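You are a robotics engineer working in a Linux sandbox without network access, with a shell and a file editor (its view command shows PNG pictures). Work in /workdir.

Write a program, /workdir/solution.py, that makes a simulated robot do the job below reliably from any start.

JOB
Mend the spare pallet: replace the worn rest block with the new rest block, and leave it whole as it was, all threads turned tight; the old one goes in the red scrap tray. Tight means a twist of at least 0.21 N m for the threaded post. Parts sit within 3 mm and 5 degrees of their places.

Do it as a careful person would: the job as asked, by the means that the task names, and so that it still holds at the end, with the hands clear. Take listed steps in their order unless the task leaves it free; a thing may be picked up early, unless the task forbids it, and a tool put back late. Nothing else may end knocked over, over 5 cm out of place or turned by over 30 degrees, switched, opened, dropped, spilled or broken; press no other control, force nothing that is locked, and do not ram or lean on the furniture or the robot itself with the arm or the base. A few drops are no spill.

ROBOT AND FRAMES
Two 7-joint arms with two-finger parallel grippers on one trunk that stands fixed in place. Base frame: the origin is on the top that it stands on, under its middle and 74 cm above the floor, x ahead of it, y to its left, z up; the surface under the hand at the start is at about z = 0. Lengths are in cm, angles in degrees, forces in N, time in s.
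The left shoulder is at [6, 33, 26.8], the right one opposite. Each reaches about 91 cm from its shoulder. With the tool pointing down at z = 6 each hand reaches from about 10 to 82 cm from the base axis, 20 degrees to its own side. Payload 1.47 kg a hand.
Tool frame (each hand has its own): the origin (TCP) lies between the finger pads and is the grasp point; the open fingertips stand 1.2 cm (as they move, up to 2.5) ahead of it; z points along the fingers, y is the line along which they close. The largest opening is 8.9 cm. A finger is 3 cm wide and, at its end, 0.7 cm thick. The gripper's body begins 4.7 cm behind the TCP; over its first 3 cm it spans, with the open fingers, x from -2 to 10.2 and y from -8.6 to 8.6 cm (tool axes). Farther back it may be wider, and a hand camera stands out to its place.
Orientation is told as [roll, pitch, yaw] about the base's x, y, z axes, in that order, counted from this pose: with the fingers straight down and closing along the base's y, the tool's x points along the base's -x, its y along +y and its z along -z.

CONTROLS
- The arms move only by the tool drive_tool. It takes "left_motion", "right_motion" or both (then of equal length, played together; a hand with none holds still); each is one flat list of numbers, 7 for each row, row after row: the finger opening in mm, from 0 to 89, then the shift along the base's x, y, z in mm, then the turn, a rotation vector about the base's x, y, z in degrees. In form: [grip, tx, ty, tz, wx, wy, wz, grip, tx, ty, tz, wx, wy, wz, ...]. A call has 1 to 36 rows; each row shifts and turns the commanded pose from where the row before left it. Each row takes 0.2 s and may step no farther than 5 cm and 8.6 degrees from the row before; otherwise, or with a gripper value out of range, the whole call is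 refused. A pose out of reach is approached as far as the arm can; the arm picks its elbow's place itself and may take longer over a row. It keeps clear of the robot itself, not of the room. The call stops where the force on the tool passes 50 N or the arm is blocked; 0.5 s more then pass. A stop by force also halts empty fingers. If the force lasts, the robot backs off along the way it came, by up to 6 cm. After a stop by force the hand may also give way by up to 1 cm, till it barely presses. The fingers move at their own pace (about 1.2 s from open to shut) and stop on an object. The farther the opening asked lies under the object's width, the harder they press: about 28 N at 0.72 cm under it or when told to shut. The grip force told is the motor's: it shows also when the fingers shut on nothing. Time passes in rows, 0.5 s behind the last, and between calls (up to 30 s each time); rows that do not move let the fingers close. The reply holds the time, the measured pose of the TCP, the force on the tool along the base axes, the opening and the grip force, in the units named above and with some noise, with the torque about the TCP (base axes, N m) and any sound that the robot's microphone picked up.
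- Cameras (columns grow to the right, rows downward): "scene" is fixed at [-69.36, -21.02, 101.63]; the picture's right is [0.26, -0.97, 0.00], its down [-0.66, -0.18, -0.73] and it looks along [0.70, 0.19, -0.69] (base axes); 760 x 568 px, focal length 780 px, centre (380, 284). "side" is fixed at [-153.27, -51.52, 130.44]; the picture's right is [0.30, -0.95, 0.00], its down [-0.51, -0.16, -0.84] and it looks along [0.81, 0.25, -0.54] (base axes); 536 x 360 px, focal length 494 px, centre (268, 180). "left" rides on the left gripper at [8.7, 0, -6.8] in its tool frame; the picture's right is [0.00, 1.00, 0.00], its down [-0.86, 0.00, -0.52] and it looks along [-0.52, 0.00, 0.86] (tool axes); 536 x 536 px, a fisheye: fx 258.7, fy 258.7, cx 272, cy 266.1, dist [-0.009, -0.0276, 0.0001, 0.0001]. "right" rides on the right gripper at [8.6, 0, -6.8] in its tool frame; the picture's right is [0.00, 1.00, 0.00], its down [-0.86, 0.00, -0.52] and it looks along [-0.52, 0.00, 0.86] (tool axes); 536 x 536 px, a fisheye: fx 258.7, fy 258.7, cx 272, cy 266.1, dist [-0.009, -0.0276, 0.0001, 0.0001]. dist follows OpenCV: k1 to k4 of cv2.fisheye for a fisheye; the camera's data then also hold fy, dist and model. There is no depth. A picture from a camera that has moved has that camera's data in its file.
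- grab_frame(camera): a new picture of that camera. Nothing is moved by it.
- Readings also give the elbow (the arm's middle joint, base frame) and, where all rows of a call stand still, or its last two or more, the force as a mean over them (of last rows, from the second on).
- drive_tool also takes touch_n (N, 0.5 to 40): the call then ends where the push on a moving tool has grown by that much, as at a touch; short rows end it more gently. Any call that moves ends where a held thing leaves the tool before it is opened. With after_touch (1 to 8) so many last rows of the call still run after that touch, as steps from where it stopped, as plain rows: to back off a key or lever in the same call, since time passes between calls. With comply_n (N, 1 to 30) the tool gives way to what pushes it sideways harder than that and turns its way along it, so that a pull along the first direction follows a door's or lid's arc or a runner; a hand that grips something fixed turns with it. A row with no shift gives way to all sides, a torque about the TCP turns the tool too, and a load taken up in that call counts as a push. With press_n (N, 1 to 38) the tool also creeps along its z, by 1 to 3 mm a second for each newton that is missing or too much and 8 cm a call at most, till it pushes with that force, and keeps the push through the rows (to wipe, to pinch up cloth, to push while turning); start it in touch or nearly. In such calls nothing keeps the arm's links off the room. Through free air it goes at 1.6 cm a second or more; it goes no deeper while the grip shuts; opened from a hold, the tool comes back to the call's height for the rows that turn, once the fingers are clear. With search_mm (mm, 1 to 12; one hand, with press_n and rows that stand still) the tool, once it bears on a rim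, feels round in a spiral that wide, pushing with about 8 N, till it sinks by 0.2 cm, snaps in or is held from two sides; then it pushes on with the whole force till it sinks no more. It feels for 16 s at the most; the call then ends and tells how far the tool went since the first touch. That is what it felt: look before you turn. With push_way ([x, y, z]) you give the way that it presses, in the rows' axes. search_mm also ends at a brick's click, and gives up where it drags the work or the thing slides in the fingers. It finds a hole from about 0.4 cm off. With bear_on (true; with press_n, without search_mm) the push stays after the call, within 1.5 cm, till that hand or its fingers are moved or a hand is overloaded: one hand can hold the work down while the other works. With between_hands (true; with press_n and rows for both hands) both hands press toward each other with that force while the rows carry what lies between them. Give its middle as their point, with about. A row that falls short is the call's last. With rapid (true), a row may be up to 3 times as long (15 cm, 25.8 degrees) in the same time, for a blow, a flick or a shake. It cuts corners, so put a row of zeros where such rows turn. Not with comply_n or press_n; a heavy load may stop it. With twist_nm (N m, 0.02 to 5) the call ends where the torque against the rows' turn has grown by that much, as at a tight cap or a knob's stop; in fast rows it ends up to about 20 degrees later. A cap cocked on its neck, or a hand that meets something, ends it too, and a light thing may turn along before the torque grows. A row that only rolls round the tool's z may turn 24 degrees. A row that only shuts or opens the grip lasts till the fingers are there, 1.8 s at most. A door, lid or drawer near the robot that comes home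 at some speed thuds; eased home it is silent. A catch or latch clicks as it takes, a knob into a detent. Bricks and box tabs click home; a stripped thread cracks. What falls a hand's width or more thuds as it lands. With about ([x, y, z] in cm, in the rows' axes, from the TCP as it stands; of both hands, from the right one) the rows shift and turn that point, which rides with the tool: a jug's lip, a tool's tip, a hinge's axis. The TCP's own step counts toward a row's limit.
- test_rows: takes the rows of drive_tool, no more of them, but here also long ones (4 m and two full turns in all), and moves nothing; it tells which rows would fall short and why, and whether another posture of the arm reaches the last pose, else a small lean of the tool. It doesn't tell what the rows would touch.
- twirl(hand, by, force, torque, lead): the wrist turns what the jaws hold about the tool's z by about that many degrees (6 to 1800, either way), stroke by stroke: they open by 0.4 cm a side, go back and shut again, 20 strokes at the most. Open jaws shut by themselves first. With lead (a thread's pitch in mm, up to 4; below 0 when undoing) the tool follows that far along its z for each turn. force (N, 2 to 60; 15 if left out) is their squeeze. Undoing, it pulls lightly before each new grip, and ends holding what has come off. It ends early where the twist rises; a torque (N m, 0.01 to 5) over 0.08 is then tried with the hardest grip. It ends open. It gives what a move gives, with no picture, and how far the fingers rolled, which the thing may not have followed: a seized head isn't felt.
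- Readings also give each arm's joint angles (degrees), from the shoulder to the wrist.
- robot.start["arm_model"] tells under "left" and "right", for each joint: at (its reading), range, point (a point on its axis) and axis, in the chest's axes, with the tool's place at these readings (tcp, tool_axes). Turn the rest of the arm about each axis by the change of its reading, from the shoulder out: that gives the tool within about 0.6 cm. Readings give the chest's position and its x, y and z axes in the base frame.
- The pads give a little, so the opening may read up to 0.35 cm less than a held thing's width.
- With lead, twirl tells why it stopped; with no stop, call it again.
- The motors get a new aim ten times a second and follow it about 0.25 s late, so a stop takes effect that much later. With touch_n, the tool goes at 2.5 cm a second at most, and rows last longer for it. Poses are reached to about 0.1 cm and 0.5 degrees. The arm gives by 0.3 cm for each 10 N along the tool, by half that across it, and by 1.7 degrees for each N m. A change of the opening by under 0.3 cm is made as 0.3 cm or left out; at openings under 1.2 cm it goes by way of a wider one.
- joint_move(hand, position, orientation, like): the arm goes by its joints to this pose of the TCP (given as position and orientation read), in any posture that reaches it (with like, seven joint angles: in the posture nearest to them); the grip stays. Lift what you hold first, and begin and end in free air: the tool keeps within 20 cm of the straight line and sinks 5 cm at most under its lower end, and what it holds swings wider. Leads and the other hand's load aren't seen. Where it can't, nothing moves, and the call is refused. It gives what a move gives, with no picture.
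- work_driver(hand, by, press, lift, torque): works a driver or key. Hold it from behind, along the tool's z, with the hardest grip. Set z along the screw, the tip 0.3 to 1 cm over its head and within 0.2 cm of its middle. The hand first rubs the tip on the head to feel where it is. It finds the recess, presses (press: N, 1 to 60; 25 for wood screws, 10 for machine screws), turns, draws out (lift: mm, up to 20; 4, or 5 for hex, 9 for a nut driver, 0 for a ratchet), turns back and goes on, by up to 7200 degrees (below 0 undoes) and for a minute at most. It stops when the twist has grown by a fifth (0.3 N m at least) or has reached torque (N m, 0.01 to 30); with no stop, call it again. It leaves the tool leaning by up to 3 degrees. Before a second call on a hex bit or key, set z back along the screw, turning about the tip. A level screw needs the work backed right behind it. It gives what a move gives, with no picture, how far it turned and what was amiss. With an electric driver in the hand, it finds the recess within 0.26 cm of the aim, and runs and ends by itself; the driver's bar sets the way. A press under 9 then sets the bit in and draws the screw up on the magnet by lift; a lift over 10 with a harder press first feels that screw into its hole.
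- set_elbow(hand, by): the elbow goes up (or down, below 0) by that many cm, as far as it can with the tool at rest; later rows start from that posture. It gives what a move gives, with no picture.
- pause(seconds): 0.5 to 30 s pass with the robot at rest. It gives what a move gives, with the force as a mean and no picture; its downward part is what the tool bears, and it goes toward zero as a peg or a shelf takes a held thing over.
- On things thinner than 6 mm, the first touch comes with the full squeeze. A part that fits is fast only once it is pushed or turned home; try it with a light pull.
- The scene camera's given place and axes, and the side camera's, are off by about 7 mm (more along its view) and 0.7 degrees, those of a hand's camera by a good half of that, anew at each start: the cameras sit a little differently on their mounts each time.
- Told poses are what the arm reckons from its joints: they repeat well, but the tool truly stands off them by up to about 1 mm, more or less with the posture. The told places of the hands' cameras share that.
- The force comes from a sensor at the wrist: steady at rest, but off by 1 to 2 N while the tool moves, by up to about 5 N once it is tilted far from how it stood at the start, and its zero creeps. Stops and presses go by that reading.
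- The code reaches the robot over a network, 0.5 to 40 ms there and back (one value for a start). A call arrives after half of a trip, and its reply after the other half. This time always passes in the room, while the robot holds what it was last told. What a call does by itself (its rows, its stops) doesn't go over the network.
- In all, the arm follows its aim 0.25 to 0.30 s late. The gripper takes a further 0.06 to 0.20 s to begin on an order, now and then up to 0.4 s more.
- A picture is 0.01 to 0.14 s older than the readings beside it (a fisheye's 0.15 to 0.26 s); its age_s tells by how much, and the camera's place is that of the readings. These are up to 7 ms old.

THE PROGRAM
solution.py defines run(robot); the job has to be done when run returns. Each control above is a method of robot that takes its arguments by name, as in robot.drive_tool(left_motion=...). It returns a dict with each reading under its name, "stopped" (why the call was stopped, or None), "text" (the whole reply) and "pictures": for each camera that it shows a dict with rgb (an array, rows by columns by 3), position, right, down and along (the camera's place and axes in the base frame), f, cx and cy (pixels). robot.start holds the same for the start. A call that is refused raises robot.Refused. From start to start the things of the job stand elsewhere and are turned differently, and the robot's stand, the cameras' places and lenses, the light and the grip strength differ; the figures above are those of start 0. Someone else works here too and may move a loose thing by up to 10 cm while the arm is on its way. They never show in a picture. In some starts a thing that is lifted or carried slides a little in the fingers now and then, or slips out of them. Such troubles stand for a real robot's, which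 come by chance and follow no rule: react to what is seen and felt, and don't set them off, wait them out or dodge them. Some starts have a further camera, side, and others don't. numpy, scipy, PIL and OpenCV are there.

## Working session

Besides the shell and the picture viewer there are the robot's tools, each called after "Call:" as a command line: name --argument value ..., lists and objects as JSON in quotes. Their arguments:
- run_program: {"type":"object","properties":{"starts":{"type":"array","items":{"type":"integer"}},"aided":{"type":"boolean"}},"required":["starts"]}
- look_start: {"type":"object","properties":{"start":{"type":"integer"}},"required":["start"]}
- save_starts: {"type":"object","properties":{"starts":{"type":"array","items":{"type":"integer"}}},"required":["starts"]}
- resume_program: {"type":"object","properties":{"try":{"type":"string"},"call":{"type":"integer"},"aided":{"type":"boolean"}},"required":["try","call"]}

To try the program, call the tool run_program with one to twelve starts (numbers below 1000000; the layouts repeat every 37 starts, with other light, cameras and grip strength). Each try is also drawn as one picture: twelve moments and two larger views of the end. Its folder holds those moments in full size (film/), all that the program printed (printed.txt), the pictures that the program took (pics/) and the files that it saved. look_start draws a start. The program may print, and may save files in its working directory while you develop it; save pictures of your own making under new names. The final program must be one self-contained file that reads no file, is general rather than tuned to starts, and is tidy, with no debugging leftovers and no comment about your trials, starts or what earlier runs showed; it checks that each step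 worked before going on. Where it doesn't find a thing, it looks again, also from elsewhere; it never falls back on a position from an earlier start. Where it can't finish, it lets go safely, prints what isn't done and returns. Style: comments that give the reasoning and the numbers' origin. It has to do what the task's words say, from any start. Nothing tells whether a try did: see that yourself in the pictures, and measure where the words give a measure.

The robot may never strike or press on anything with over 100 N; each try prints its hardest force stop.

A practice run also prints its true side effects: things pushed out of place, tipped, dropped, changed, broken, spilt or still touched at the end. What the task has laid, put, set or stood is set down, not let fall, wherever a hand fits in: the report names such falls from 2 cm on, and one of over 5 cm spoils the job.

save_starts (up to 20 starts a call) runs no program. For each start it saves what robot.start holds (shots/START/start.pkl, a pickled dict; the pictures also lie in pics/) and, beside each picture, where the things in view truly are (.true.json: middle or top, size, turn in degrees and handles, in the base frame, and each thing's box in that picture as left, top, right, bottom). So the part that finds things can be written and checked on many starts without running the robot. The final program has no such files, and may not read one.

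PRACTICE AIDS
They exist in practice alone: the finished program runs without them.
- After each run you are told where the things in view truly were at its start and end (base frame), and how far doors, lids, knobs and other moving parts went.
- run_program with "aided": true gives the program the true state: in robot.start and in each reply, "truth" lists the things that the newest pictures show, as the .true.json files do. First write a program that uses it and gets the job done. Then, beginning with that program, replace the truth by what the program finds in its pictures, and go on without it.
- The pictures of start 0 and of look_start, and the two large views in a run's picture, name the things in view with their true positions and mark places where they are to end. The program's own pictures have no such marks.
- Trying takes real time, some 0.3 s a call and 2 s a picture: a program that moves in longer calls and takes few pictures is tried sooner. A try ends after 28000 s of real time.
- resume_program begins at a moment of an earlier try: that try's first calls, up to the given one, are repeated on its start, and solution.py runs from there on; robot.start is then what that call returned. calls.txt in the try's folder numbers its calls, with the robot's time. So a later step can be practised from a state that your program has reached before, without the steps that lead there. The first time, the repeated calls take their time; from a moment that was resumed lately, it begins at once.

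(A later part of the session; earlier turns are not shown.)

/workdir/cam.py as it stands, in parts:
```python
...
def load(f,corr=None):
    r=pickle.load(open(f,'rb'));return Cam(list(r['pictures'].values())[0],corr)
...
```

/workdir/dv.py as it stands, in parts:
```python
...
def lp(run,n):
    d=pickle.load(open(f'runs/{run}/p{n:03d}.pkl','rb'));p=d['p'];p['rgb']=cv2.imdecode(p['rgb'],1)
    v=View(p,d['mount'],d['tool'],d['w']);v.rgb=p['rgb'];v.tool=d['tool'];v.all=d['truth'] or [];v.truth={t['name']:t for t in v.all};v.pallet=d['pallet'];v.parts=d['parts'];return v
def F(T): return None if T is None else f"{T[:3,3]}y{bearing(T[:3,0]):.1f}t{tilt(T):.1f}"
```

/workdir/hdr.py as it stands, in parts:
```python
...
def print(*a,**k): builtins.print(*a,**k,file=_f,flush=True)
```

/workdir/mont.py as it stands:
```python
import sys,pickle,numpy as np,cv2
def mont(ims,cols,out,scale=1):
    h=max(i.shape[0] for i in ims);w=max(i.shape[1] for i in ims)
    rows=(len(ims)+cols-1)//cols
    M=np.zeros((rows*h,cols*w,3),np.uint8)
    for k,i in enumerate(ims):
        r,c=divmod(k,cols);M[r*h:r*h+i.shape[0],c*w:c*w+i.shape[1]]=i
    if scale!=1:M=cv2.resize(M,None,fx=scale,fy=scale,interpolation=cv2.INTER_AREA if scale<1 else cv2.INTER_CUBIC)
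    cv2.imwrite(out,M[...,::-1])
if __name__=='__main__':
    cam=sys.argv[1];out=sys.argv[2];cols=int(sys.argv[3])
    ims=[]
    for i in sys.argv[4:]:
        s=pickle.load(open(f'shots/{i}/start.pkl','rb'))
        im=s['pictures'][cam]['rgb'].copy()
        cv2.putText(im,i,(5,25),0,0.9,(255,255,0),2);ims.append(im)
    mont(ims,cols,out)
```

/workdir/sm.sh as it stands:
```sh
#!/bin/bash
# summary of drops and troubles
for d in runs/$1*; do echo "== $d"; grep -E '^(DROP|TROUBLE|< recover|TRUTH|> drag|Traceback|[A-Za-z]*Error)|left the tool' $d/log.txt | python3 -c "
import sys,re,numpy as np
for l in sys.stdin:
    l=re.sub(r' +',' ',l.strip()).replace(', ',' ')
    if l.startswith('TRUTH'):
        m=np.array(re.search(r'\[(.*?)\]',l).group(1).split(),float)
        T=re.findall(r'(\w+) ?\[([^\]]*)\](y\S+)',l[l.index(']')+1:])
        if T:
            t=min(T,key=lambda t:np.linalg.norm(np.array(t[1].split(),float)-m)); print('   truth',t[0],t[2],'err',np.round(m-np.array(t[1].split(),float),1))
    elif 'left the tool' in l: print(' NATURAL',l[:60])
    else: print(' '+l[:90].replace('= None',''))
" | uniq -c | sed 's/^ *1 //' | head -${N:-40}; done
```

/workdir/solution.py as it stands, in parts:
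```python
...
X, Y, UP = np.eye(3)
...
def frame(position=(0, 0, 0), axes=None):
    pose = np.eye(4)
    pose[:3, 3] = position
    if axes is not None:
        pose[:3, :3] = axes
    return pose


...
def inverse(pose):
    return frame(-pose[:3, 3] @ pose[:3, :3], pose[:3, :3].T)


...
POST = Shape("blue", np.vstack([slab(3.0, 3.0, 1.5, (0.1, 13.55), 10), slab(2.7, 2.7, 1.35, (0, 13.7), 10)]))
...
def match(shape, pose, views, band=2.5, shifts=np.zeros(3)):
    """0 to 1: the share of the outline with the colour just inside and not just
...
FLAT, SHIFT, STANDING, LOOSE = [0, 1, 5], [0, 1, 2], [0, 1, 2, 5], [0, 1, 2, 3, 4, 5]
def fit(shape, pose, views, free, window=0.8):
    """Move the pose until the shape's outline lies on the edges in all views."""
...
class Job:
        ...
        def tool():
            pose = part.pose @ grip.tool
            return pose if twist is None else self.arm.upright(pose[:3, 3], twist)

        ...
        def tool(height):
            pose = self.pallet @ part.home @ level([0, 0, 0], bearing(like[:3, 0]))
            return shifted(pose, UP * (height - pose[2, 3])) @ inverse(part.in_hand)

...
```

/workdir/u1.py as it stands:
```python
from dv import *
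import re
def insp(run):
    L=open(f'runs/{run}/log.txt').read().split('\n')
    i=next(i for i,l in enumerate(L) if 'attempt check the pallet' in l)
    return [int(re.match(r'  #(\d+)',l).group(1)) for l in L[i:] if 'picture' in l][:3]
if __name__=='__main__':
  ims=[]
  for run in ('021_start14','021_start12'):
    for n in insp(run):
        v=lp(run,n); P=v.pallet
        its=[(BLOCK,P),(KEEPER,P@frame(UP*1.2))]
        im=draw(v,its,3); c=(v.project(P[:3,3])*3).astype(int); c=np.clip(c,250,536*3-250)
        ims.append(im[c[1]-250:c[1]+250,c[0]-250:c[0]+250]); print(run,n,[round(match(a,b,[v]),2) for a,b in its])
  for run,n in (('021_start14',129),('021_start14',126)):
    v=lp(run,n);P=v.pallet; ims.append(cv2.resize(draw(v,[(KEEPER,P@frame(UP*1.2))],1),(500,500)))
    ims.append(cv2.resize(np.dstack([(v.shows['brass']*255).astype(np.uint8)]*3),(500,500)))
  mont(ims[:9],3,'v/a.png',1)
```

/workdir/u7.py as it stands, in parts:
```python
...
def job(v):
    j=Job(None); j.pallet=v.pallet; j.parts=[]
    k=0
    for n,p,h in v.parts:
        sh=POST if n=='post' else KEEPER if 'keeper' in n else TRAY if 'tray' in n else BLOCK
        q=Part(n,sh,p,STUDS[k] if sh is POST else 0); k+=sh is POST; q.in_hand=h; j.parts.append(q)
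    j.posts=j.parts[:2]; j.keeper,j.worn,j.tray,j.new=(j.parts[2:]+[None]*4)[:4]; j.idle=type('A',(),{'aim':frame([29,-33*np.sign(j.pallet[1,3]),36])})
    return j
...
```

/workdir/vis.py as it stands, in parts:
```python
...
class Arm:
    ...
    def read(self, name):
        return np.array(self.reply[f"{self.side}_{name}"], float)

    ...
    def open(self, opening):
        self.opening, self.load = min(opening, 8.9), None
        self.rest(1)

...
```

Call:
run_program --starts '[65,66,67,68,69,70]' --aided true

```text
start 65: the program ran to its end; ended at 847 s after 552 calls; force stops 0; side effects: none; picture: runs/025_start65/film.png
truly, at the start (base frame, cm): new rest block middle [35.4, -50.7, 3.3], turned 42.0 degrees; keeper plate middle [27.0, -29.6, 4.1], turned -45.0 degrees; threaded post middle [22.8, -25.3, 11.5], turned -45.0 degrees; threaded post middle [31.3, -33.8, 11.5], turned -45.0 degrees; worn rest block middle [27.0, -29.6, 5.7], turned -45.0 degrees; red scrap tray top [52.1, -45.2, 0.4], turned -46.0 degrees; leaflet middle [58.7, -7.2, 13.3], turned -30.0 degrees; scrap tray middle [52.1, -45.2, 2.5], turned -46.0 degrees; spare pallet middle [30.7, -25.8, 3.0], turned -45.0 degrees; post stand middle [7.2, -10.8, 1.5], turned -51.0 degrees
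truly, at the end (base frame, cm): new rest block middle [27.0, -29.6, 5.7], turned -45.0 degrees; keeper plate middle [27.0, -29.5, 4.1], turned 135.0 degrees; threaded post middle [22.8, -25.3, 11.4], turned -76.0 degrees; threaded post middle [31.2, -33.8, 11.4], turned -57.0 degrees; worn rest block middle [52.4, -45.3, 3.7], turned 13.0 degrees; red scrap tray top [52.4, -45.4, 0.4], turned -45.0 degrees; spare pallet middle [30.7, -25.9, 3.0], turned -45.0 degrees; post stand middle [7.2, -10.8, 1.5], turned -51.0 degrees; scrap tray middle [52.4, -45.4, 2.5], turned -45.0 degrees; leaflet middle [58.7, -7.2, 13.3], turned -30.0 degrees
Trouble to take post 2 off: it slipped out of the fingers.
Trouble to take the keeper plate off: it slipped out of the fingers.
Trouble to put the keeper plate back: the hand could not get round it.
Trouble to put the keeper plate back: it slipped out of the fingers.
Trouble to screw post 1 on: it has tipped in the fingers.
The pallet is mended.

start 66: the program ran to its end; ended at 355 s after 1041 calls; force stops 0; side effects: sp keeper is still touched; picture: runs/025_start66/film.png
truly, at the start (base frame, cm): new rest block middle [5.6, 14.9, 3.3], turned -106.0 degrees; keeper plate middle [27.0, 22.5, 4.1], turned -135.0 degrees; threaded post middle [31.3, 26.7, 11.5], turned -135.0 degrees; threaded post middle [22.8, 18.2, 11.5], turned -135.0 degrees; worn rest block middle [27.0, 22.5, 5.7], turned -135.0 degrees; red scrap tray top [15.1, -7.4, 0.4], turned -103.0 degrees; leaflet middle [50.0, -2.8, 13.3], turned -135.0 degrees
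truly, at the end (base frame, cm): new rest block middle [27.0, 22.5, 5.7], turned 45.0 degrees; keeper plate middle [28.5, 35.3, 0.5], turned -134.0 degrees; threaded post middle [42.0, 40.6, 6.9], turned -58.0 degrees; threaded post middle [29.9, -2.4, 6.9], turned -150.0 degrees; worn rest block middle [15.2, -7.6, 3.7], turned 137.0 degrees; red scrap tray top [15.1, -7.4, 0.4], turned -103.0 degrees; spare pallet middle [30.7, 18.8, 3.0], turned -135.0 degrees; post stand middle [53.1, 32.0, 1.5], turned -117.0 degrees; leaflet middle [50.0, -2.8, 13.3], turned -135.0 degrees
Trouble to put the keeper plate back: it slipped out of the fingers.
Trouble to put the keeper plate back: the hand could not get round it.
Trouble to put the keeper plate back: the arm finds no way there.
Trouble to put the keeper plate back: the arm finds no way there.
Trouble to put the keeper plate back: the arm finds no way there.
Trouble to put the keeper plate back: the arm finds no way there.
Trouble to put the keeper plate back: the arm finds no way there.
Not done: put the keeper plate back, and all after it (the arm finds no way there).

start 67: the program ran to its end; ended at 733 s after 485 calls; force stops 0; side effects: none; picture: runs/025_start67/film.png
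truly, at the start (base frame, cm): new rest block middle [29.5, -48.6, 3.3], turned -11.0 degrees; keeper plate middle [27.0, -29.6, 4.1], turned -45.0 degrees; threaded post middle [22.8, -25.3, 11.5], turned -45.0 degrees; threaded post middle [31.3, -33.8, 11.5], turned -45.0 degrees; worn rest block middle [27.0, -29.6, 5.7], turned -45.0 degrees; red scrap tray top [51.0, -48.6, 0.4], turned -75.0 degrees; leaflet middle [52.1, -1.7, 13.3], turned -43.0 degrees; scrap tray middle [51.0, -48.6, 2.5], turned -75.0 degrees; spare pallet middle [30.7, -25.8, 3.0], turned -45.0 degrees
truly, at the end (base frame, cm): new rest block middle [27.0, -29.6, 5.7], turned -45.0 degrees; keeper plate middle [26.9, -29.5, 4.1], turned -45.0 degrees; threaded post middle [22.8, -25.3, 11.4], turned -61.0 degrees; threaded post middle [31.3, -33.8, 11.4], turned -140.0 degrees; worn rest block middle [50.8, -48.7, 3.7], turned -15.0 degrees; red scrap tray top [51.0, -48.6, 0.4], turned -75.0 degrees; spare pallet middle [30.7, -25.8, 3.0], turned -45.0 degrees; post stand middle [7.2, -18.3, 1.5], turned -61.0 degrees; scrap tray middle [51.0, -48.6, 2.5], turned -75.0 degrees; leaflet middle [52.1, -1.7, 13.3], turned -43.0 degrees
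Trouble to put the new block on: it slipped out of the fingers.
Trouble to put the keeper plate back: it slipped out of the fingers.
Trouble to screw post 1 on: it has tipped in the fingers.
The pallet is mended.

start 68: the program ran to its end; ended at 936 s after 608 calls; force stops 0; side effects: none; picture: runs/025_start68/film.png
truly, at the start (base frame, cm): new rest block middle [9.8, 9.7, 3.3], turned 164.0 degrees; keeper plate middle [23.5, 26.0, 4.1], turned -135.0 degrees; threaded post middle [27.7, 30.3, 11.5], turned -135.0 degrees; threaded post middle [19.2, 21.8, 11.5], turned -135.0 degrees; worn rest block middle [23.5, 26.0, 5.7], turned -135.0 degrees; red scrap tray top [15.7, -6.4, 0.4], turned -148.0 degrees; post stand middle [32.7, 49.0, 1.5], turned -126.0 degrees; spare pallet middle [27.2, 22.3, 3.0], turned -135.0 degrees; scrap tray middle [15.7, -6.4, 2.5], turned -148.0 degrees; leaflet middle [57.2, 9.3, 13.3], turned -144.0 degrees
truly, at the end (base frame, cm): new rest block middle [23.4, 26.0, 5.7], turned -135.0 degrees; keeper plate middle [23.4, 26.0, 4.1], turned -136.0 degrees; threaded post middle [27.6, 30.3, 11.4], turned -26.0 degrees; threaded post middle [19.2, 21.8, 11.4], turned -68.0 degrees; worn rest block middle [15.7, -6.5, 3.7], turned 152.0 degrees; red scrap tray top [15.7, -6.4, 0.4], turned -148.0 degrees; spare pallet middle [27.1, 22.3, 3.0], turned -135.0 degrees; post stand middle [32.5, 51.5, 1.5], turned -122.0 degrees; leaflet middle [57.2, 9.3, 13.3], turned -144.0 degrees; scrap tray middle [15.7, -6.4, 2.5], turned -148.0 degrees
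Trouble to take the keeper plate off: it slipped out of the fingers.
Trouble to put the keeper plate back: it slipped out of the fingers.
Trouble to screw post 1 on: the fingers did not close on it.
Trouble to screw post 1 on: it is not where it was.
Trouble to screw post 1 on: the hand could not get round it.
Trouble to screw post 1 on: the hand could not get round it.
Trouble to screw post 2 on: the arm fell short.
The pallet is mended.

start 69: the program ran to its end; ended at 851 s after 569 calls; force stops 0; side effects: none; picture: runs/025_start69/film.png
truly, at the start (base frame, cm): new rest block middle [24.5, -49.2, 3.3], turned -105.0 degrees; keeper plate middle [27.0, -29.6, 4.1], turned -45.0 degrees; threaded post middle [22.8, -25.3, 11.5], turned -45.0 degrees; threaded post middle [31.3, -33.8, 11.5], turned -45.0 degrees; worn rest block middle [27.0, -29.6, 5.7], turned -45.0 degrees; red scrap tray top [60.0, -40.1, 0.4], turned -62.0 degrees; leaflet middle [44.5, -1.6, 13.3], turned -29.0 degrees; spare pallet middle [30.7, -25.8, 3.0], turned -45.0 degrees; post stand middle [12.1, -13.8, 1.5], turned -27.0 degrees; scrap tray middle [60.0, -40.1, 2.5], turned -62.0 degrees
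truly, at the end (base frame, cm): new rest block middle [27.0, -29.6, 5.7], turned -45.0 degrees; keeper plate middle [27.1, -29.6, 4.1], turned -45.0 degrees; threaded post middle [22.7, -25.3, 11.4], turned 30.0 degrees; threaded post middle [31.2, -33.8, 11.4], turned -140.0 degrees; worn rest block middle [60.1, -40.1, 3.7], turned -3.0 degrees; red scrap tray top [60.0, -40.1, 0.4], turned -62.0 degrees; spare pallet middle [30.7, -25.9, 3.0], turned -45.0 degrees; post stand middle [12.1, -13.8, 1.5], turned -27.0 degrees; leaflet middle [44.5, -1.6, 13.3], turned -29.0 degrees; scrap tray middle [60.0, -40.1, 2.5], turned -62.0 degrees
Trouble to take post 1 off: it slipped out of the fingers.
Trouble to take the keeper plate off: it slipped out of the fingers.
Trouble to put the worn block in the tray: it slipped out of the fingers.
Trouble to put the new block on: it slipped out of the fingers.
Trouble to put the keeper plate back: it slipped out of the fingers.
The pallet is mended.

start 70: the program ran to its end; ended at 865 s after 578 calls; force stops 0; side effects: none; picture: runs/025_start70/film.png
truly, at the start (base frame, cm): new rest block middle [5.1, 12.3, 3.3], turned 163.0 degrees; keeper plate middle [27.0, 29.6, 4.1], turned -135.0 degrees; threaded post middle [31.3, 33.8, 11.5], turned -135.0 degrees; threaded post middle [22.8, 25.3, 11.5], turned -135.0 degrees; worn rest block middle [27.0, 29.6, 5.7], turned -135.0 degrees; red scrap tray top [17.9, -2.8, 0.4], turned -122.0 degrees; spare pallet middle [30.7, 25.8, 3.0], turned -135.0 degrees; post stand middle [50.3, 45.2, 1.5], turned -157.0 degrees
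truly, at the end (base frame, cm): new rest block middle [27.0, 29.6, 5.7], turned -135.0 degrees; keeper plate middle [27.0, 29.6, 4.1], turned -135.0 degrees; threaded post middle [31.2, 33.8, 11.4], turned 155.0 degrees; threaded post middle [22.8, 25.4, 11.4], turned -162.0 degrees; worn rest block middle [17.6, -2.4, 3.7], turned 147.0 degrees; red scrap tray top [17.9, -2.8, 0.4], turned -122.0 degrees; spare pallet middle [30.7, 25.9, 3.0], turned -135.0 degrees; post stand middle [50.3, 45.2, 1.5], turned -157.0 degrees; scrap tray middle [17.9, -2.8, 2.5], turned -122.0 degrees
Trouble to put the worn block in the tray: it slipped out of the fingers.
Trouble to screw post 1 on: it is not where it was.
The pallet is mended.
```

```bash
cd /workdir && N=22 ./sm.sh 025_start66; N=30 ./sm.sh 025_start68; N=20 ./sm.sh 025_start70;  n=$(grep -n -m1 '> drag' runs/025_start66/log.txt | cut -d: -f1); sed -n "$((n-3)),$((n+400))p" runs/025_start66/log.txt | sed -e 's/, / /g; s/^  #[0-9]* test_rows/TR/' | cut -c1-200 | uniq -c | head -30
```

```text
== runs/025_start66
 DROP put the worn 0.86 [17.66 -2.56 6.89]y143.1t0.2
 DROP put the keeper 0.54 [29.44 32.44 10.59]y-135.5t0.3
 TROUBLE it slipped out of the fingers
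   truth keep y-135.0t0 err [-0.  0.  0.]
 < recover <keeper plate [29.18 34.44 0. ]y44.9t0.0>  cpu1.9
 > drag <keeper plate [29.18 34.44 0. ]y44.9t0.0>
 TROUBLE the hand could not get round it
   truth keep y-134.0t0 err [0.  0.1 0. ]
 < recover <keeper plate [28.53 35.38 0. ]y45.1t0.0>  cpu1.3
 > drag <keeper plate [28.53 35.38 0. ]y45.1t0.0>
 TROUBLE the arm finds no way there
 > drag <keeper plate [28.53 35.38 0. ]y45.1t0.0>
 TROUBLE the arm finds no way there
 > drag <keeper plate [28.53 35.38 0. ]y45.1t0.0>
 TROUBLE the arm finds no way there
 > drag <keeper plate [28.53 35.38 0. ]y45.1t0.0>
 TROUBLE the arm finds no way there
 > drag <keeper plate [28.53 35.38 0. ]y45.1t0.0>
 TROUBLE the arm finds no way there
== runs/025_start68
 DROP take the keeper 0.8 [43.29 37.56 3.92]y-118.4t0.3
 TROUBLE it slipped out of the fingers
   truth keep y-120.0t10 err [-0.1 -0.1 -0. ]
 < recover <keeper plate [42. 36.33 1.37]y-119.6t9.6>  cpu2.1
 DROP put the keeper 0.3 [43.15 37.63 4.02]y-118.6t0.2
 TROUBLE it slipped out of the fingers
   truth keep y-119.0t0 err [-0.1 -0.1  0. ]
 < recover <keeper plate [44.17 39.28 0. ]y-119.2t0.0>  cpu1.1
 DROP screw post 0.56 [30.14 36.52 5.22]y-103.9t0.1
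 TROUBLE the fingers did not close on it
 TROUBLE it is not where it was
   truth thre y-92.0t115 err [-0.2 -0.1 -0.1]
 < recover <post [31.86 21.93 7.07]y-38.1t115.3>  cpu1.6
 > drag <post [31.86 21.93 7.07]y-38.1t115.3>
 TROUBLE the hand could not get round it
   truth thre y39.0t109 err [-0.1 -0.1 -0. ]
 < recover <post [27.44 14.21 5.75]y-26.4t108.5>  cpu1.4
 TROUBLE the hand could not get round it
 DROP screw post 0.52 [22.31 10.35 5.13]y-172.0t0.3
 TROUBLE the arm fell short
== runs/025_start70
 DROP take post 0.74 [37.58 47.88 2.96]y-146.0t0.1
 DROP put the worn 0.27 [29.08 22.9 6.94]y-151.3t0.4
 TROUBLE it slipped out of the fingers
   truth worn y-139.0t0 err [0.  0.1 0. ]
 < recover <worn block [29.12 26.14 2.4 ]y-138.6t0.0>  cpu2.3
 TROUBLE it is not where it was
   truth thre y11.0t90 err [ 0.   0.2 -0.1]
 < recover <post [39.03 44.19 1.47]y-78.2t90.3>  cpu1.9
      1 TRUTH [29.18 34.44  0.5 ] new [27.0 22.5 5.7]y45.0t0 keep[29.2 34.4 0.5]y-135.0t0 thre[42.0 40.6 6.9]y-58.0t0 thre[29.9 -2.4 6.9]y-150.0t0 worn[15.2 -7.6 3.7]y137.0t0
      1 < recover <keeper plate [29.18 34.44  0.  ]y44.9t0.0> = None  cpu1.9
      1 < choose <keeper plate [29.18 34.44  0.  ]y44.9t0.0> = None  
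      1 > drag <keeper plate [29.18 34.44  0.  ]y44.9t0.0>
      1   #213 t326.3 n1 [29.4 32.22 24.09] [0.2 -0.1 68.2] F [0.06 0.14 -0.31] T 0.0 w 1.56 0.1 q [98 -101 -40 146 -51 125 -39] 
      2 TR every row is in reach
      1   #216 t331.5 n23 [29.13 34.31 7.59] [0.3 19.8 -135.1] F [-0.52 0.38 -0.4] T -0.02 w 1.56 0.2 q [57 -82 -66 180 -86 86 103] 
      1   #217 t334.4 n16 touch_n=4 [29.19 34.34 2.9] [0.2 19.7 -135.1] F [-1.0 -0.3 0.6] T 0.0 w 1.56 0.1 q [59 -74 -83 180 -103 80 108] STOP row 12 (left hand): the force on the tool changed by as much as w
      1   #218 t336.6 n14 press_n=4 push_way=[0 0 -1] [28.45 35.51 2.89] [0.4 19.7 -135.1] F [-0.3 -1.3 4.0] T -0.01 w 1.51 0.1 q [41 -43 -64 181 -93 45 108] 
      1   #219 t337.4 n9 [28.46 35.5 2.97] [0.2 19.8 -135.1] F [-0.5 0.0 -0.5] T 0.0 w 1.56 0.1 q [40 -42 -61 181 -92 44 108] 
      1 < drag <keeper plate [29.18 34.44  0.  ]y44.9t0.0 LOST> = None  
      1 TROUBLE the hand could not get round it
      1 > let_go
      1   #220 t338.1 n1 [28.46 35.5 2.97] [0.2 19.8 -135.1] F [-0.49 0.04 -0.42] T 0.0 w 1.56 0.1 q [40 -42 -62 181 -92 44 108] 
      1   #221 t338.8 n12 touch_n=15 [28.46 35.49 2.97] [0.2 19.8 -135.1] F [-0.4 0.1 -0.4] T 0.0 w 1.56 0.2 q [40 -42 -62 181 -92 44 108] 
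      1 < let_go = None  
      1 > recover <keeper plate [29.18 34.44  0.  ]y44.9t0.0 LOST>
     11 TR left hand would fall short: row 1 2 (row 1: joint 4 at its end (1 is at the shoulder); short by 3.4 cm and 0.0 degrees; another posture of the arm reaches the last pose)
      1 TR left hand would fall short: row 1 (row 1: joint 4 at its end (1 is at the shoulder); short by 3.4 cm and 0.0 degrees; another posture of the arm reaches the last pose)
      2 TR left hand would fall short: row 1 2 (row 1: joint 4 at its end (1 is at the shoulder); short by 3.4 cm and 0.0 degrees; another posture of the arm reaches the last pose)
      1 TR left hand would fall short: row 1 (row 1: joint 4 at its end (1 is at the shoulder); short by 3.4 cm and 0.0 degrees; another posture of the arm reaches the last pose)
      1 TR left hand would fall short: row 1 2 3 (row 1: joint 4 at its end (1 is at the shoulder); short by 3.4 cm and 0.0 degrees; another posture of the arm reaches the last pose)
      6 TR left hand would fall short: row 1 2 (row 1: joint 4 at its end (1 is at the shoulder); short by 3.4 cm and 0.0 degrees; another posture of the arm reaches the last pose)
      1 TR left hand would fall short: row 1 (row 1: joint 4 at its end (1 is at the shoulder); short by 3.4 cm and 0.0 degrees; another posture of the arm reaches the last pose)
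      2 TR left hand would fall short: row 1 2 (row 1: joint 4 at its end (1 is at the shoulder); short by 3.4 cm and 0.0 degrees; another posture of the arm reaches the last pose)
      1 TR left hand would fall short: row 1 (row 1: joint 4 at its end (1 is at the shoulder); short by 3.5 cm and 0.0 degrees; another posture of the arm reaches the last pose)
      1 TR left hand would fall short: row 1 2 (row 1: joint 4 at its end (1 is at the shoulder); short by 3.4 cm and 0.0 degrees; another posture of the arm reaches the last pose)
      1 TR left hand would fall short: row 1 (row 1: joint 4 at its end (1 is at the shoulder); short by 3.4 cm and 0.0 degrees; another posture of the arm reaches the last pose)
      1 TR left hand would fall short: row 1 2 (row 1: joint 4 at its end (1 is at the shoulder); short by 3.4 cm and 0.0 degrees; another posture of the arm reaches the last pose)
      2 TR left hand would fall short: row 1 (row 1: joint 4 at its end (1 is at the shoulder); short by 3.4 cm and 0.0 degrees; another posture of the arm reaches the last pose)
```

```bash
cd /workdir && awk '/^  #/{n=substr($1,2)+0} n>=190 && n<=216' runs/025_start66/log.txt | grep ' q \[' | sed -e 's/, / /g; s/ F .* q / q /' | cut -c1-150; python3 - <<'E'
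import glob,re,numpy as np
for f in sorted(glob.glob('/workdir/runs/02[4-5]_*/log.txt')):
    Q=np.array([list(map(int,m.split(','))) for m in re.findall(r' q \[([^\]]*)\]',open(f).read())])[5:]
    print(f[14:-8],Q.min(0),Q.max(0))
E
```

```text
  #190 t294.6 n1 [26.84 22.18 16.73] [-0.1 -0.7 -135.2] q [79 -67 -46 162 -42 80 110] 
  #192 t297.2 n10 [27.98 42.6 11.43] [0.3 -0.1 -135.5] q [45 -89 -66 164 -66 96 74] 
  #194 t298.0 n1 [27.91 42.6 9.47] [0.2 -0.2 -135.5] q [43 -89 -70 165 -70 94 74] 
  #195 t301.8 n16 touch_n=5 [27.95 42.57 2.45] [0.2 -0.1 -135.5] q [42 -87 -89 168 -88 88 74] 
  #197 t303.8 n3 [27.95 42.58 2.46] [0.3 -0.1 -135.5] q [42 -87 -89 168 -88 88 74] 
  #198 t305.1 n4 touch_n=12 [28.0 42.53 3.95] [0.2 -0.1 -135.5] q [42 -88 -85 167 -84 88 74] 
  #200 t308.1 n12 [29.41 32.39 13.05] [0.1 -0.3 -135.5] q [66 -84 -60 164 -59 92 96]  heard: thud
  #201 t309.4 n2 [29.4 32.28 13.03] [0.1 -0.3 -135.5] q [66 -84 -60 164 -59 92 97] 
  #202 t310.1 n1 [29.4 32.28 13.03] [0.1 -0.3 -135.5] q [66 -84 -60 164 -59 92 97] 
  #203 t313.1 n12 touch_n=15 [29.43 32.29 19.13] [0.2 -0.3 -135.5] q [70 -82 -49 157 -49 97 97] 
  #205 t315.8 n11 [29.4 32.2 24.11] [0.4 -0.1 -71.9] q [58 -68 -37 152 -34 91 150] 
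  #208 t319.7 n16 [29.4 32.22 24.07] [0.3 -0.2 178.0] q [85 -90 -43 148 -47 113 60] 
  #211 t323.5 n16 [29.41 32.22 24.1] [0.2 -0.1 68.2] q [98 -101 -40 146 -51 125 -39] 
  #213 t326.3 n1 [29.4 32.22 24.09] [0.2 -0.1 68.2] q [98 -101 -40 146 -51 125 -39] 
  #216 t331.5 n23 [29.13 34.31 7.59] [0.3 19.8 -135.1] q [57 -82 -66 180 -86 86 103] 
024_start20 [ -41  -81  -51  106  -38   25 -118] [ 77  28  37 180  36  94 115]
024_start24 [ -44  -78  -68  108  -48   27 -121] [ 61  32  40 179  36  94 127]
024_start27 [ -50  -78  -52  115  -38   22 -125] [ 66  27  44 179  38  97 120]
024_start32 [ -42  -78  -37  107  -36   28 -119] [ 73  30  37 179  36  94 118]
024_start33 [ -45 -100  -90  130  -91   20 -114] [151   7  78 181  48 115 169]
024_start35 [ -22  -77 -153  113  -44   24 -168] [164 102  36 174  74 113 130]
024_start36 [-139  -70  -43  120  -92   18 -124] [ 66 101 161 174  42 120 166]
024_start62 [ -48 -100  -90  121  -81   20 -115] [137   5  83 179  38 114 159]
025_start65 [ -30 -101 -121  108 -121   32 -114] [122  24  38 181  38 124 168]
025_start66 [ -21 -101  -89  127 -103   20 -108] [130   7  48 181  27 125 150]
025_start67 [ -48  -80  -67  113  -44   27 -123] [ 80  28  43 179  36  96 119]
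025_start68 [ -18 -101 -112  121  -82   35 -104] [153  15  51 181  30 123 160]
025_start69 [ -26  -91 -109  107  -68   30 -113] [109  31  37 179  36 106 128]
025_start70 [ -45  -98  -51  133 -120   20 -107] [ 96  10  65 180  47 110 171]
```

```bash
cd /workdir && grep -l set_elbow runs/*/solution.py *.py | head; python3 - <<'E'
import pickle,numpy as np
s=pickle.load(open('/workdir/shots/0/start.pkl','rb'))
for j in s['arm_model']['left']['joints'] if 'joints' in s['arm_model']['left'] else [s['arm_model']['left']]: print(j)
print([k for k in s if 'elbow' in k])
E
n=$(grep -n -m1 'did not close' runs/025_start68/log.txt | cut -d: -f1); sed -n "$((n-26)),$((n+8))p" runs/025_start68/log.txt | grep -v test_rows | sed -e 's/ q \[[^]]*\]//; s/, / /g' | cut -c1-200
```

```text
runs/006_start2/solution.py
{'at': [-45.83, -27.02, 15.09, 120.13, 6.82, 86.12, 147.22], 'range': [[-175.0, 175.0], [-116.0, 118.0], [-175.0, 175.0], [-3.0, 181.0], [-175.0, 175.0], [-95.0, 178.0], [-175.0, 175.0]], 'point': [[6.0, 33.0, 0.0], [6.0, 33.0, 0.0], [-3.28, 23.45, 26.1], [0.85, 25.74, 28.41], [30.51, 43.75, 33.77], [30.51, 43.75, 33.77], [36.9, 47.87, 24.07]], 'axis': [[0.0, 0.0, -1.0], [-0.7173, 0.6968, 0.0], [0.3166, 0.3259, -0.8908], [-0.531, 0.8391, 0.1183], [-0.8387, -0.5403, 0.0677], [-0.5416, 0.8406, -0.0002], [-0.0002, 0.0001, 1.0]], 'slides': [False, False, False, False, False, False, False], 'tcp': [36.91, 47.87, 9.09], 'tool_axes': [[-1.0, -0.0003, -0.0002], [-0.0003, 1.0, -0.0001], [0.0002, -0.0001, -1.0]]}
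['left_elbow', 'right_elbow']
DROP screw post 0.56 [30.14 36.52  5.22]y-103.9t0.1
  #264 t406.0 n2 [30.17 36.58 16.99] [0.1 -0.3 -104.1] F [-0.27 -0.34 -0.14] T 0.0 w 2.96 26.0 
  #266 t409.0 n12 [27.58 30.24 19.38] [0.1 -0.6 -57.5] F [0.04 -0.26 -1.55] T 0.0 w 2.96 25.3 
  #267 picture
< sight_load <post [28.25 42.87  0.  ]y-150.2t0.0 hand [ 2.29 -0.47 14.87]y179.8t179.3> = view  
< fit_pallet = [23.26 25.95  2.4 ]y-134.8t0.0  
< check_pallet = None pallet [23.33 25.95  2.4 ]y-135.0t0.0 
  #268 t410.2 n2 [29.04 28.51 22.27] [0.6 -0.6 -57.6] F [0.2 -0.1 -1.7] T 0.0 w 2.96 25.0 
  #269 t411.4 n3 [29.03 28.55 21.5] [0.5 -0.6 -57.5] F [-0.1 -0.1 -1.5] T 0.0 w 2.96 25.3 
  #270 t412.9 n5 [29.07 28.56 21.35] [0.5 -0.6 -57.5] F [0.0 -0.3 -1.4] T 0.0 w 2.96 25.7 
  #271 t414.5 n5 [29.01 28.55 21.37] [0.5 -0.6 -57.5] F [-0.1 -0.2 -1.7] T 0.0 w 2.96 25.4 
  #272 t416.1 n7 touch_n=5 [29.05 28.54 20.53] [0.4 -0.7 -57.5] F [-0.3 -0.8 -0.1] T 0.01 w 2.96 25.1 STOP row 6 (left hand): the force on the tool changed by as much as was asked; the c
  #273 t433.3 n3 press_n=8 search_mm=4 push_way=[0 0 -1] [29.2 28.61 20.45] [-0.1 -0.3 -57.4] F [-0.31 -0.75 6.39] T 0.04 w 2.92 25.1  the left tool went since the first touch: [0.12 0.03 -0.09]
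  #274 t450.1 n3 press_n=8 search_mm=4 push_way=[0 0 -1] [29.27 28.64 20.4] [0.1 -0.5 -57.6] F [-0.48 -0.79 6.52] T 0.02 w 2.92 24.7  the left tool went since the first touch: [0.06 0.04 -0.04]
< fit_on <post [28.25 42.87  0.  ]y-150.2t0.0 hand [ 2.29 -0.47 14.87]y179.8t179.3> = None  
  #275 t453.4 n12 twist_nm=0.1 [29.3 28.64 19.9] [0.5 -0.3 42.6] F [-0.2 0.2 -1.1] T 0.0 w 2.92 25.3 
  #276 t454.6 n1 [29.25 28.71 19.91] [0.5 -0.3 42.6] F [-0.52 0.09 -0.53] T -0.01 w 5.16 0.1 
  #277 t457.3 n11 [29.19 28.62 19.92] [0.5 -0.2 -60.2] F [0.2 0.0 0.0] T 0.0 w 5.16 0.1 
  #278 t458.3 n2 [27.57 30.24 17.17] [0.4 -0.2 -57.2] F [0.0 -0.3 -0.4] T -0.01 w 5.16 0.1 
  #279 t459.5 n3 [27.52 30.22 16.42] [0.4 -0.1 -57.3] F [-0.1 -0.4 0.0] T 0.0 w 5.16 0.0 
  #280 t461.0 n5 [27.61 30.17 16.74] [0.0 0.3 -57.2] F [-0.1 -0.2 -0.1] T 0.0 w 5.16 0.2 
  #281 t462.6 n5 [27.58 30.19 16.79] [0.0 -0.2 -57.7] F [0.2 -0.3 -0.1] T 0.0 w 5.16 0.1 
  #282 t463.7 n1 [27.51 30.3 16.78] [0.0 -0.2 -57.7] F [0.02 -0.24 0.03] T 0.0 w 4.16 0.1 
  #283 t465.1 n4 [27.51 30.3 16.77] [0.0 -0.2 -57.2] F [-0.18 -0.6 -0.16] T 0.0 w 4.16 0.1 
  #284 t466.6 n3 [27.51 30.3 16.77] [0.0 -0.2 -57.2] F [-0.18 -0.6 -0.2] T 0.0 w 1.96 0.1 
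TROUBLE the fingers did not close on it
!! run_in the fingers did not close on it
> let_go
  #285 t467.4 n1 [27.51 30.3 16.77] [0.0 -0.2 -57.2] F [-0.19 -0.6 -0.21] T -0.01 w 1.96 0.1 
  #286 t470.6 n13 touch_n=15 [27.46 30.24 22.76] [0.0 -0.2 -57.2] F [-0.2 -0.3 -0.5] T 0.0 w 1.96 0.1 
< let_go = None  
> run_in <post [27.57 30.2   5.07]y-135.0t0.0>
  #287 t471.9 n1 [27.46 30.24 22.76] [0.0 -0.2 -57.2] F [-0.08 -0.37 -0.49] T 0.0 w 5.16 0.1 
```

```bash
cd /workdir && grep -B2 -A6 set_elbow runs/006_start2/solution.py | head -30; grep -i -A3 elbow runs/006_start2/calls.txt | head; python3 - <<'E'
from dv import *
from u7 import job
v=lp('025_start68',267); j=job(v); q=[p for p in j.parts if p.in_hand is not None][0]
P=[fit(POST,v.tool@q.in_hand@frame(-UP*s),[v],fr) for fr in (STANDING,LOOSE) for s in (0,1.2,2.4)]
for p in P: print(F(inverse(v.tool)@p),round(float(match(POST,p,[v],3)),2),round(float(match(POST,p,[v],1.5)),2))
print([(t['centre'],t['tilt']) for t in v.all if 'thre' in t['name']])
E
for r in 025_start68 025_start70; do n=$(grep -n -m1 -E 'fell short' runs/$r/log.txt | cut -d: -f1); [ -n "$n" ] && sed -n "$((n-4)),$((n+7))p" runs/$r/log.txt | grep -v test_rows | sed -e 's/ q \[[^]]*\]//; s/, / /g' | cut -c1-200; done;  n=$(grep -n -m1 -E '^DROP take post' runs/025_start70/log.txt | cut -d: -f1);  sed -n "$((n)),$((n+14))p" runs/025_start70/log.txt | grep -v test_rows | sed -e 's/ q \[[^]]*\]//; s/, / /g' | cut -c1-200
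```

```text
    C=np.array([27.0,22.45,0]);ex=D(-135)
    S=np.array([37.3,44.5,0]);es=D(-76)
    a.arc([34,30,30],-170);a.call('set_elbow',hand='left',by=20)
    k=0
    for p,y in (((28,24,27),-135),((28,20,26),135),((30,24,24),-180),((26,20,24),90),((30,24,28),-80)):
        a.arc(p,y,hold=2);a.look('c%d'%k);k+=1
    for j,sg in enumerate((-1,1)):
        unscrew(a,C+ex*6*sg)
        a.line([*a.cp[:2],33]);peg=S+es*3.5*sg
2 5.8 s set_elbow
3 7.8 s drive_tool
4 7.8 s grab_frame
5 11.1 s drive_tool
[ 2.29 -0.47 14.87]y179.8t179.3 0.81 0.62
[ 2.38 -0.45 13.85]y179.8t179.3 0.85 0.57
[ 2.15 -0.46 15.52]y179.8t179.3 0.82 0.64
[ 2.31 -0.49 11.8 ]y179.9t175.8 0.83 0.73
[ 2.39 -0.6  14.53]y179.9t175.7 1.0 0.96
[ 2.37 -0.6  14.58]y179.9t175.6 1.0 0.96
[([26.4, 31.7, 11.7], 4), ([28.5, 2.0, 6.9], 0)]
DROP screw post 0.52 [22.31 10.35  5.13]y-172.0t0.3
  #433 t692.0 n2 [22.26 10.44 16.68] [0.3 0.0 -172.1] F [-0.47 -0.74 -0.34] T -0.01 w 3.12 28.3 
  #435 t695.6 n15 [19.37 21.57 20.26] [1.4 -0.8 -90.5] F [0.77 0.67 21.86] T -0.02 w 2.96 25.7 
TROUBLE the arm fell short
!! fit_on the arm fell short
!! run_in the arm fell short
> let_go
  #436 t697.6 n7 touch_n=12 [19.06 21.76 20.92] [0.5 -0.5 -90.7] F [-0.36 -0.45 -1.89] T -0.01 w 2.96 24.7 
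  #437 picture
< sight_load <post [28.26  1.84  0.  ]y120.1t0.0 hand [ 0.2  -0.02 14.63]y179.9t179.6> = view  
DROP take post 0.74 [37.58 47.88  2.96]y-146.0t0.1
  #68 t114.5 n2 [37.66 47.77 14.66] [0.0 0.3 -59.2] F [0.05 0.06 0.04] T 0.02 w 3.13 28.2 
  #70 t116.6 n7 [38.08 53.56 13.41] [-0.2 0.2 -63.3] F [-0.18 0.1 0.32] T 0.0 w 3.13 27.6 
  #71 t117.4 n1 [38.09 53.56 13.41] [-0.2 0.2 -63.3] F [-0.3 -0.07 0.15] T -0.02 w 3.13 27.8 
  #72 t118.4 n11 touch_n=3 [38.1 53.59 13.39] [-0.3 0.1 -63.4] F [-0.2 0.0 0.0] T 0.0 w 3.13 28.2 STOP row 3 (left hand): the force on the tool changed by as much as was asked; the c
> release <post [31.2  33.98  5.63]y-134.6t0.0 hand [ 0.07 -0.01 11.7 ]y-93.2t179.8> 0.00
  #73 t119.6 n1 [38.1 53.59 13.38] [-0.3 0.1 -62.9] F [-0.19 0.04 0.12] T 0.01 w 4.44 0.1 
  #74 t122.0 n9 [38.18 53.58 22.39] [-0.2 0.1 -62.9] F [-0.24 -0.21 -0.06] T 0.01 w 4.44 0.1 
  #75 picture
< confirm <post [37.42 52.58  0.  ]y-150.2t0.0> = 1.20  
< release <post [37.42 52.58  0.  ]y-150.2t0.0> = None  
< set_down <post [37.42 52.58  0.  ]y-150.2t0.0> = None  
< attempt <post [37.42 52.58  0.  ]y-150.2t0.0> = None  
> attempt take post 2 off  <post [22.82 25.41  4.6 ]y-134.6t0.0>
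```

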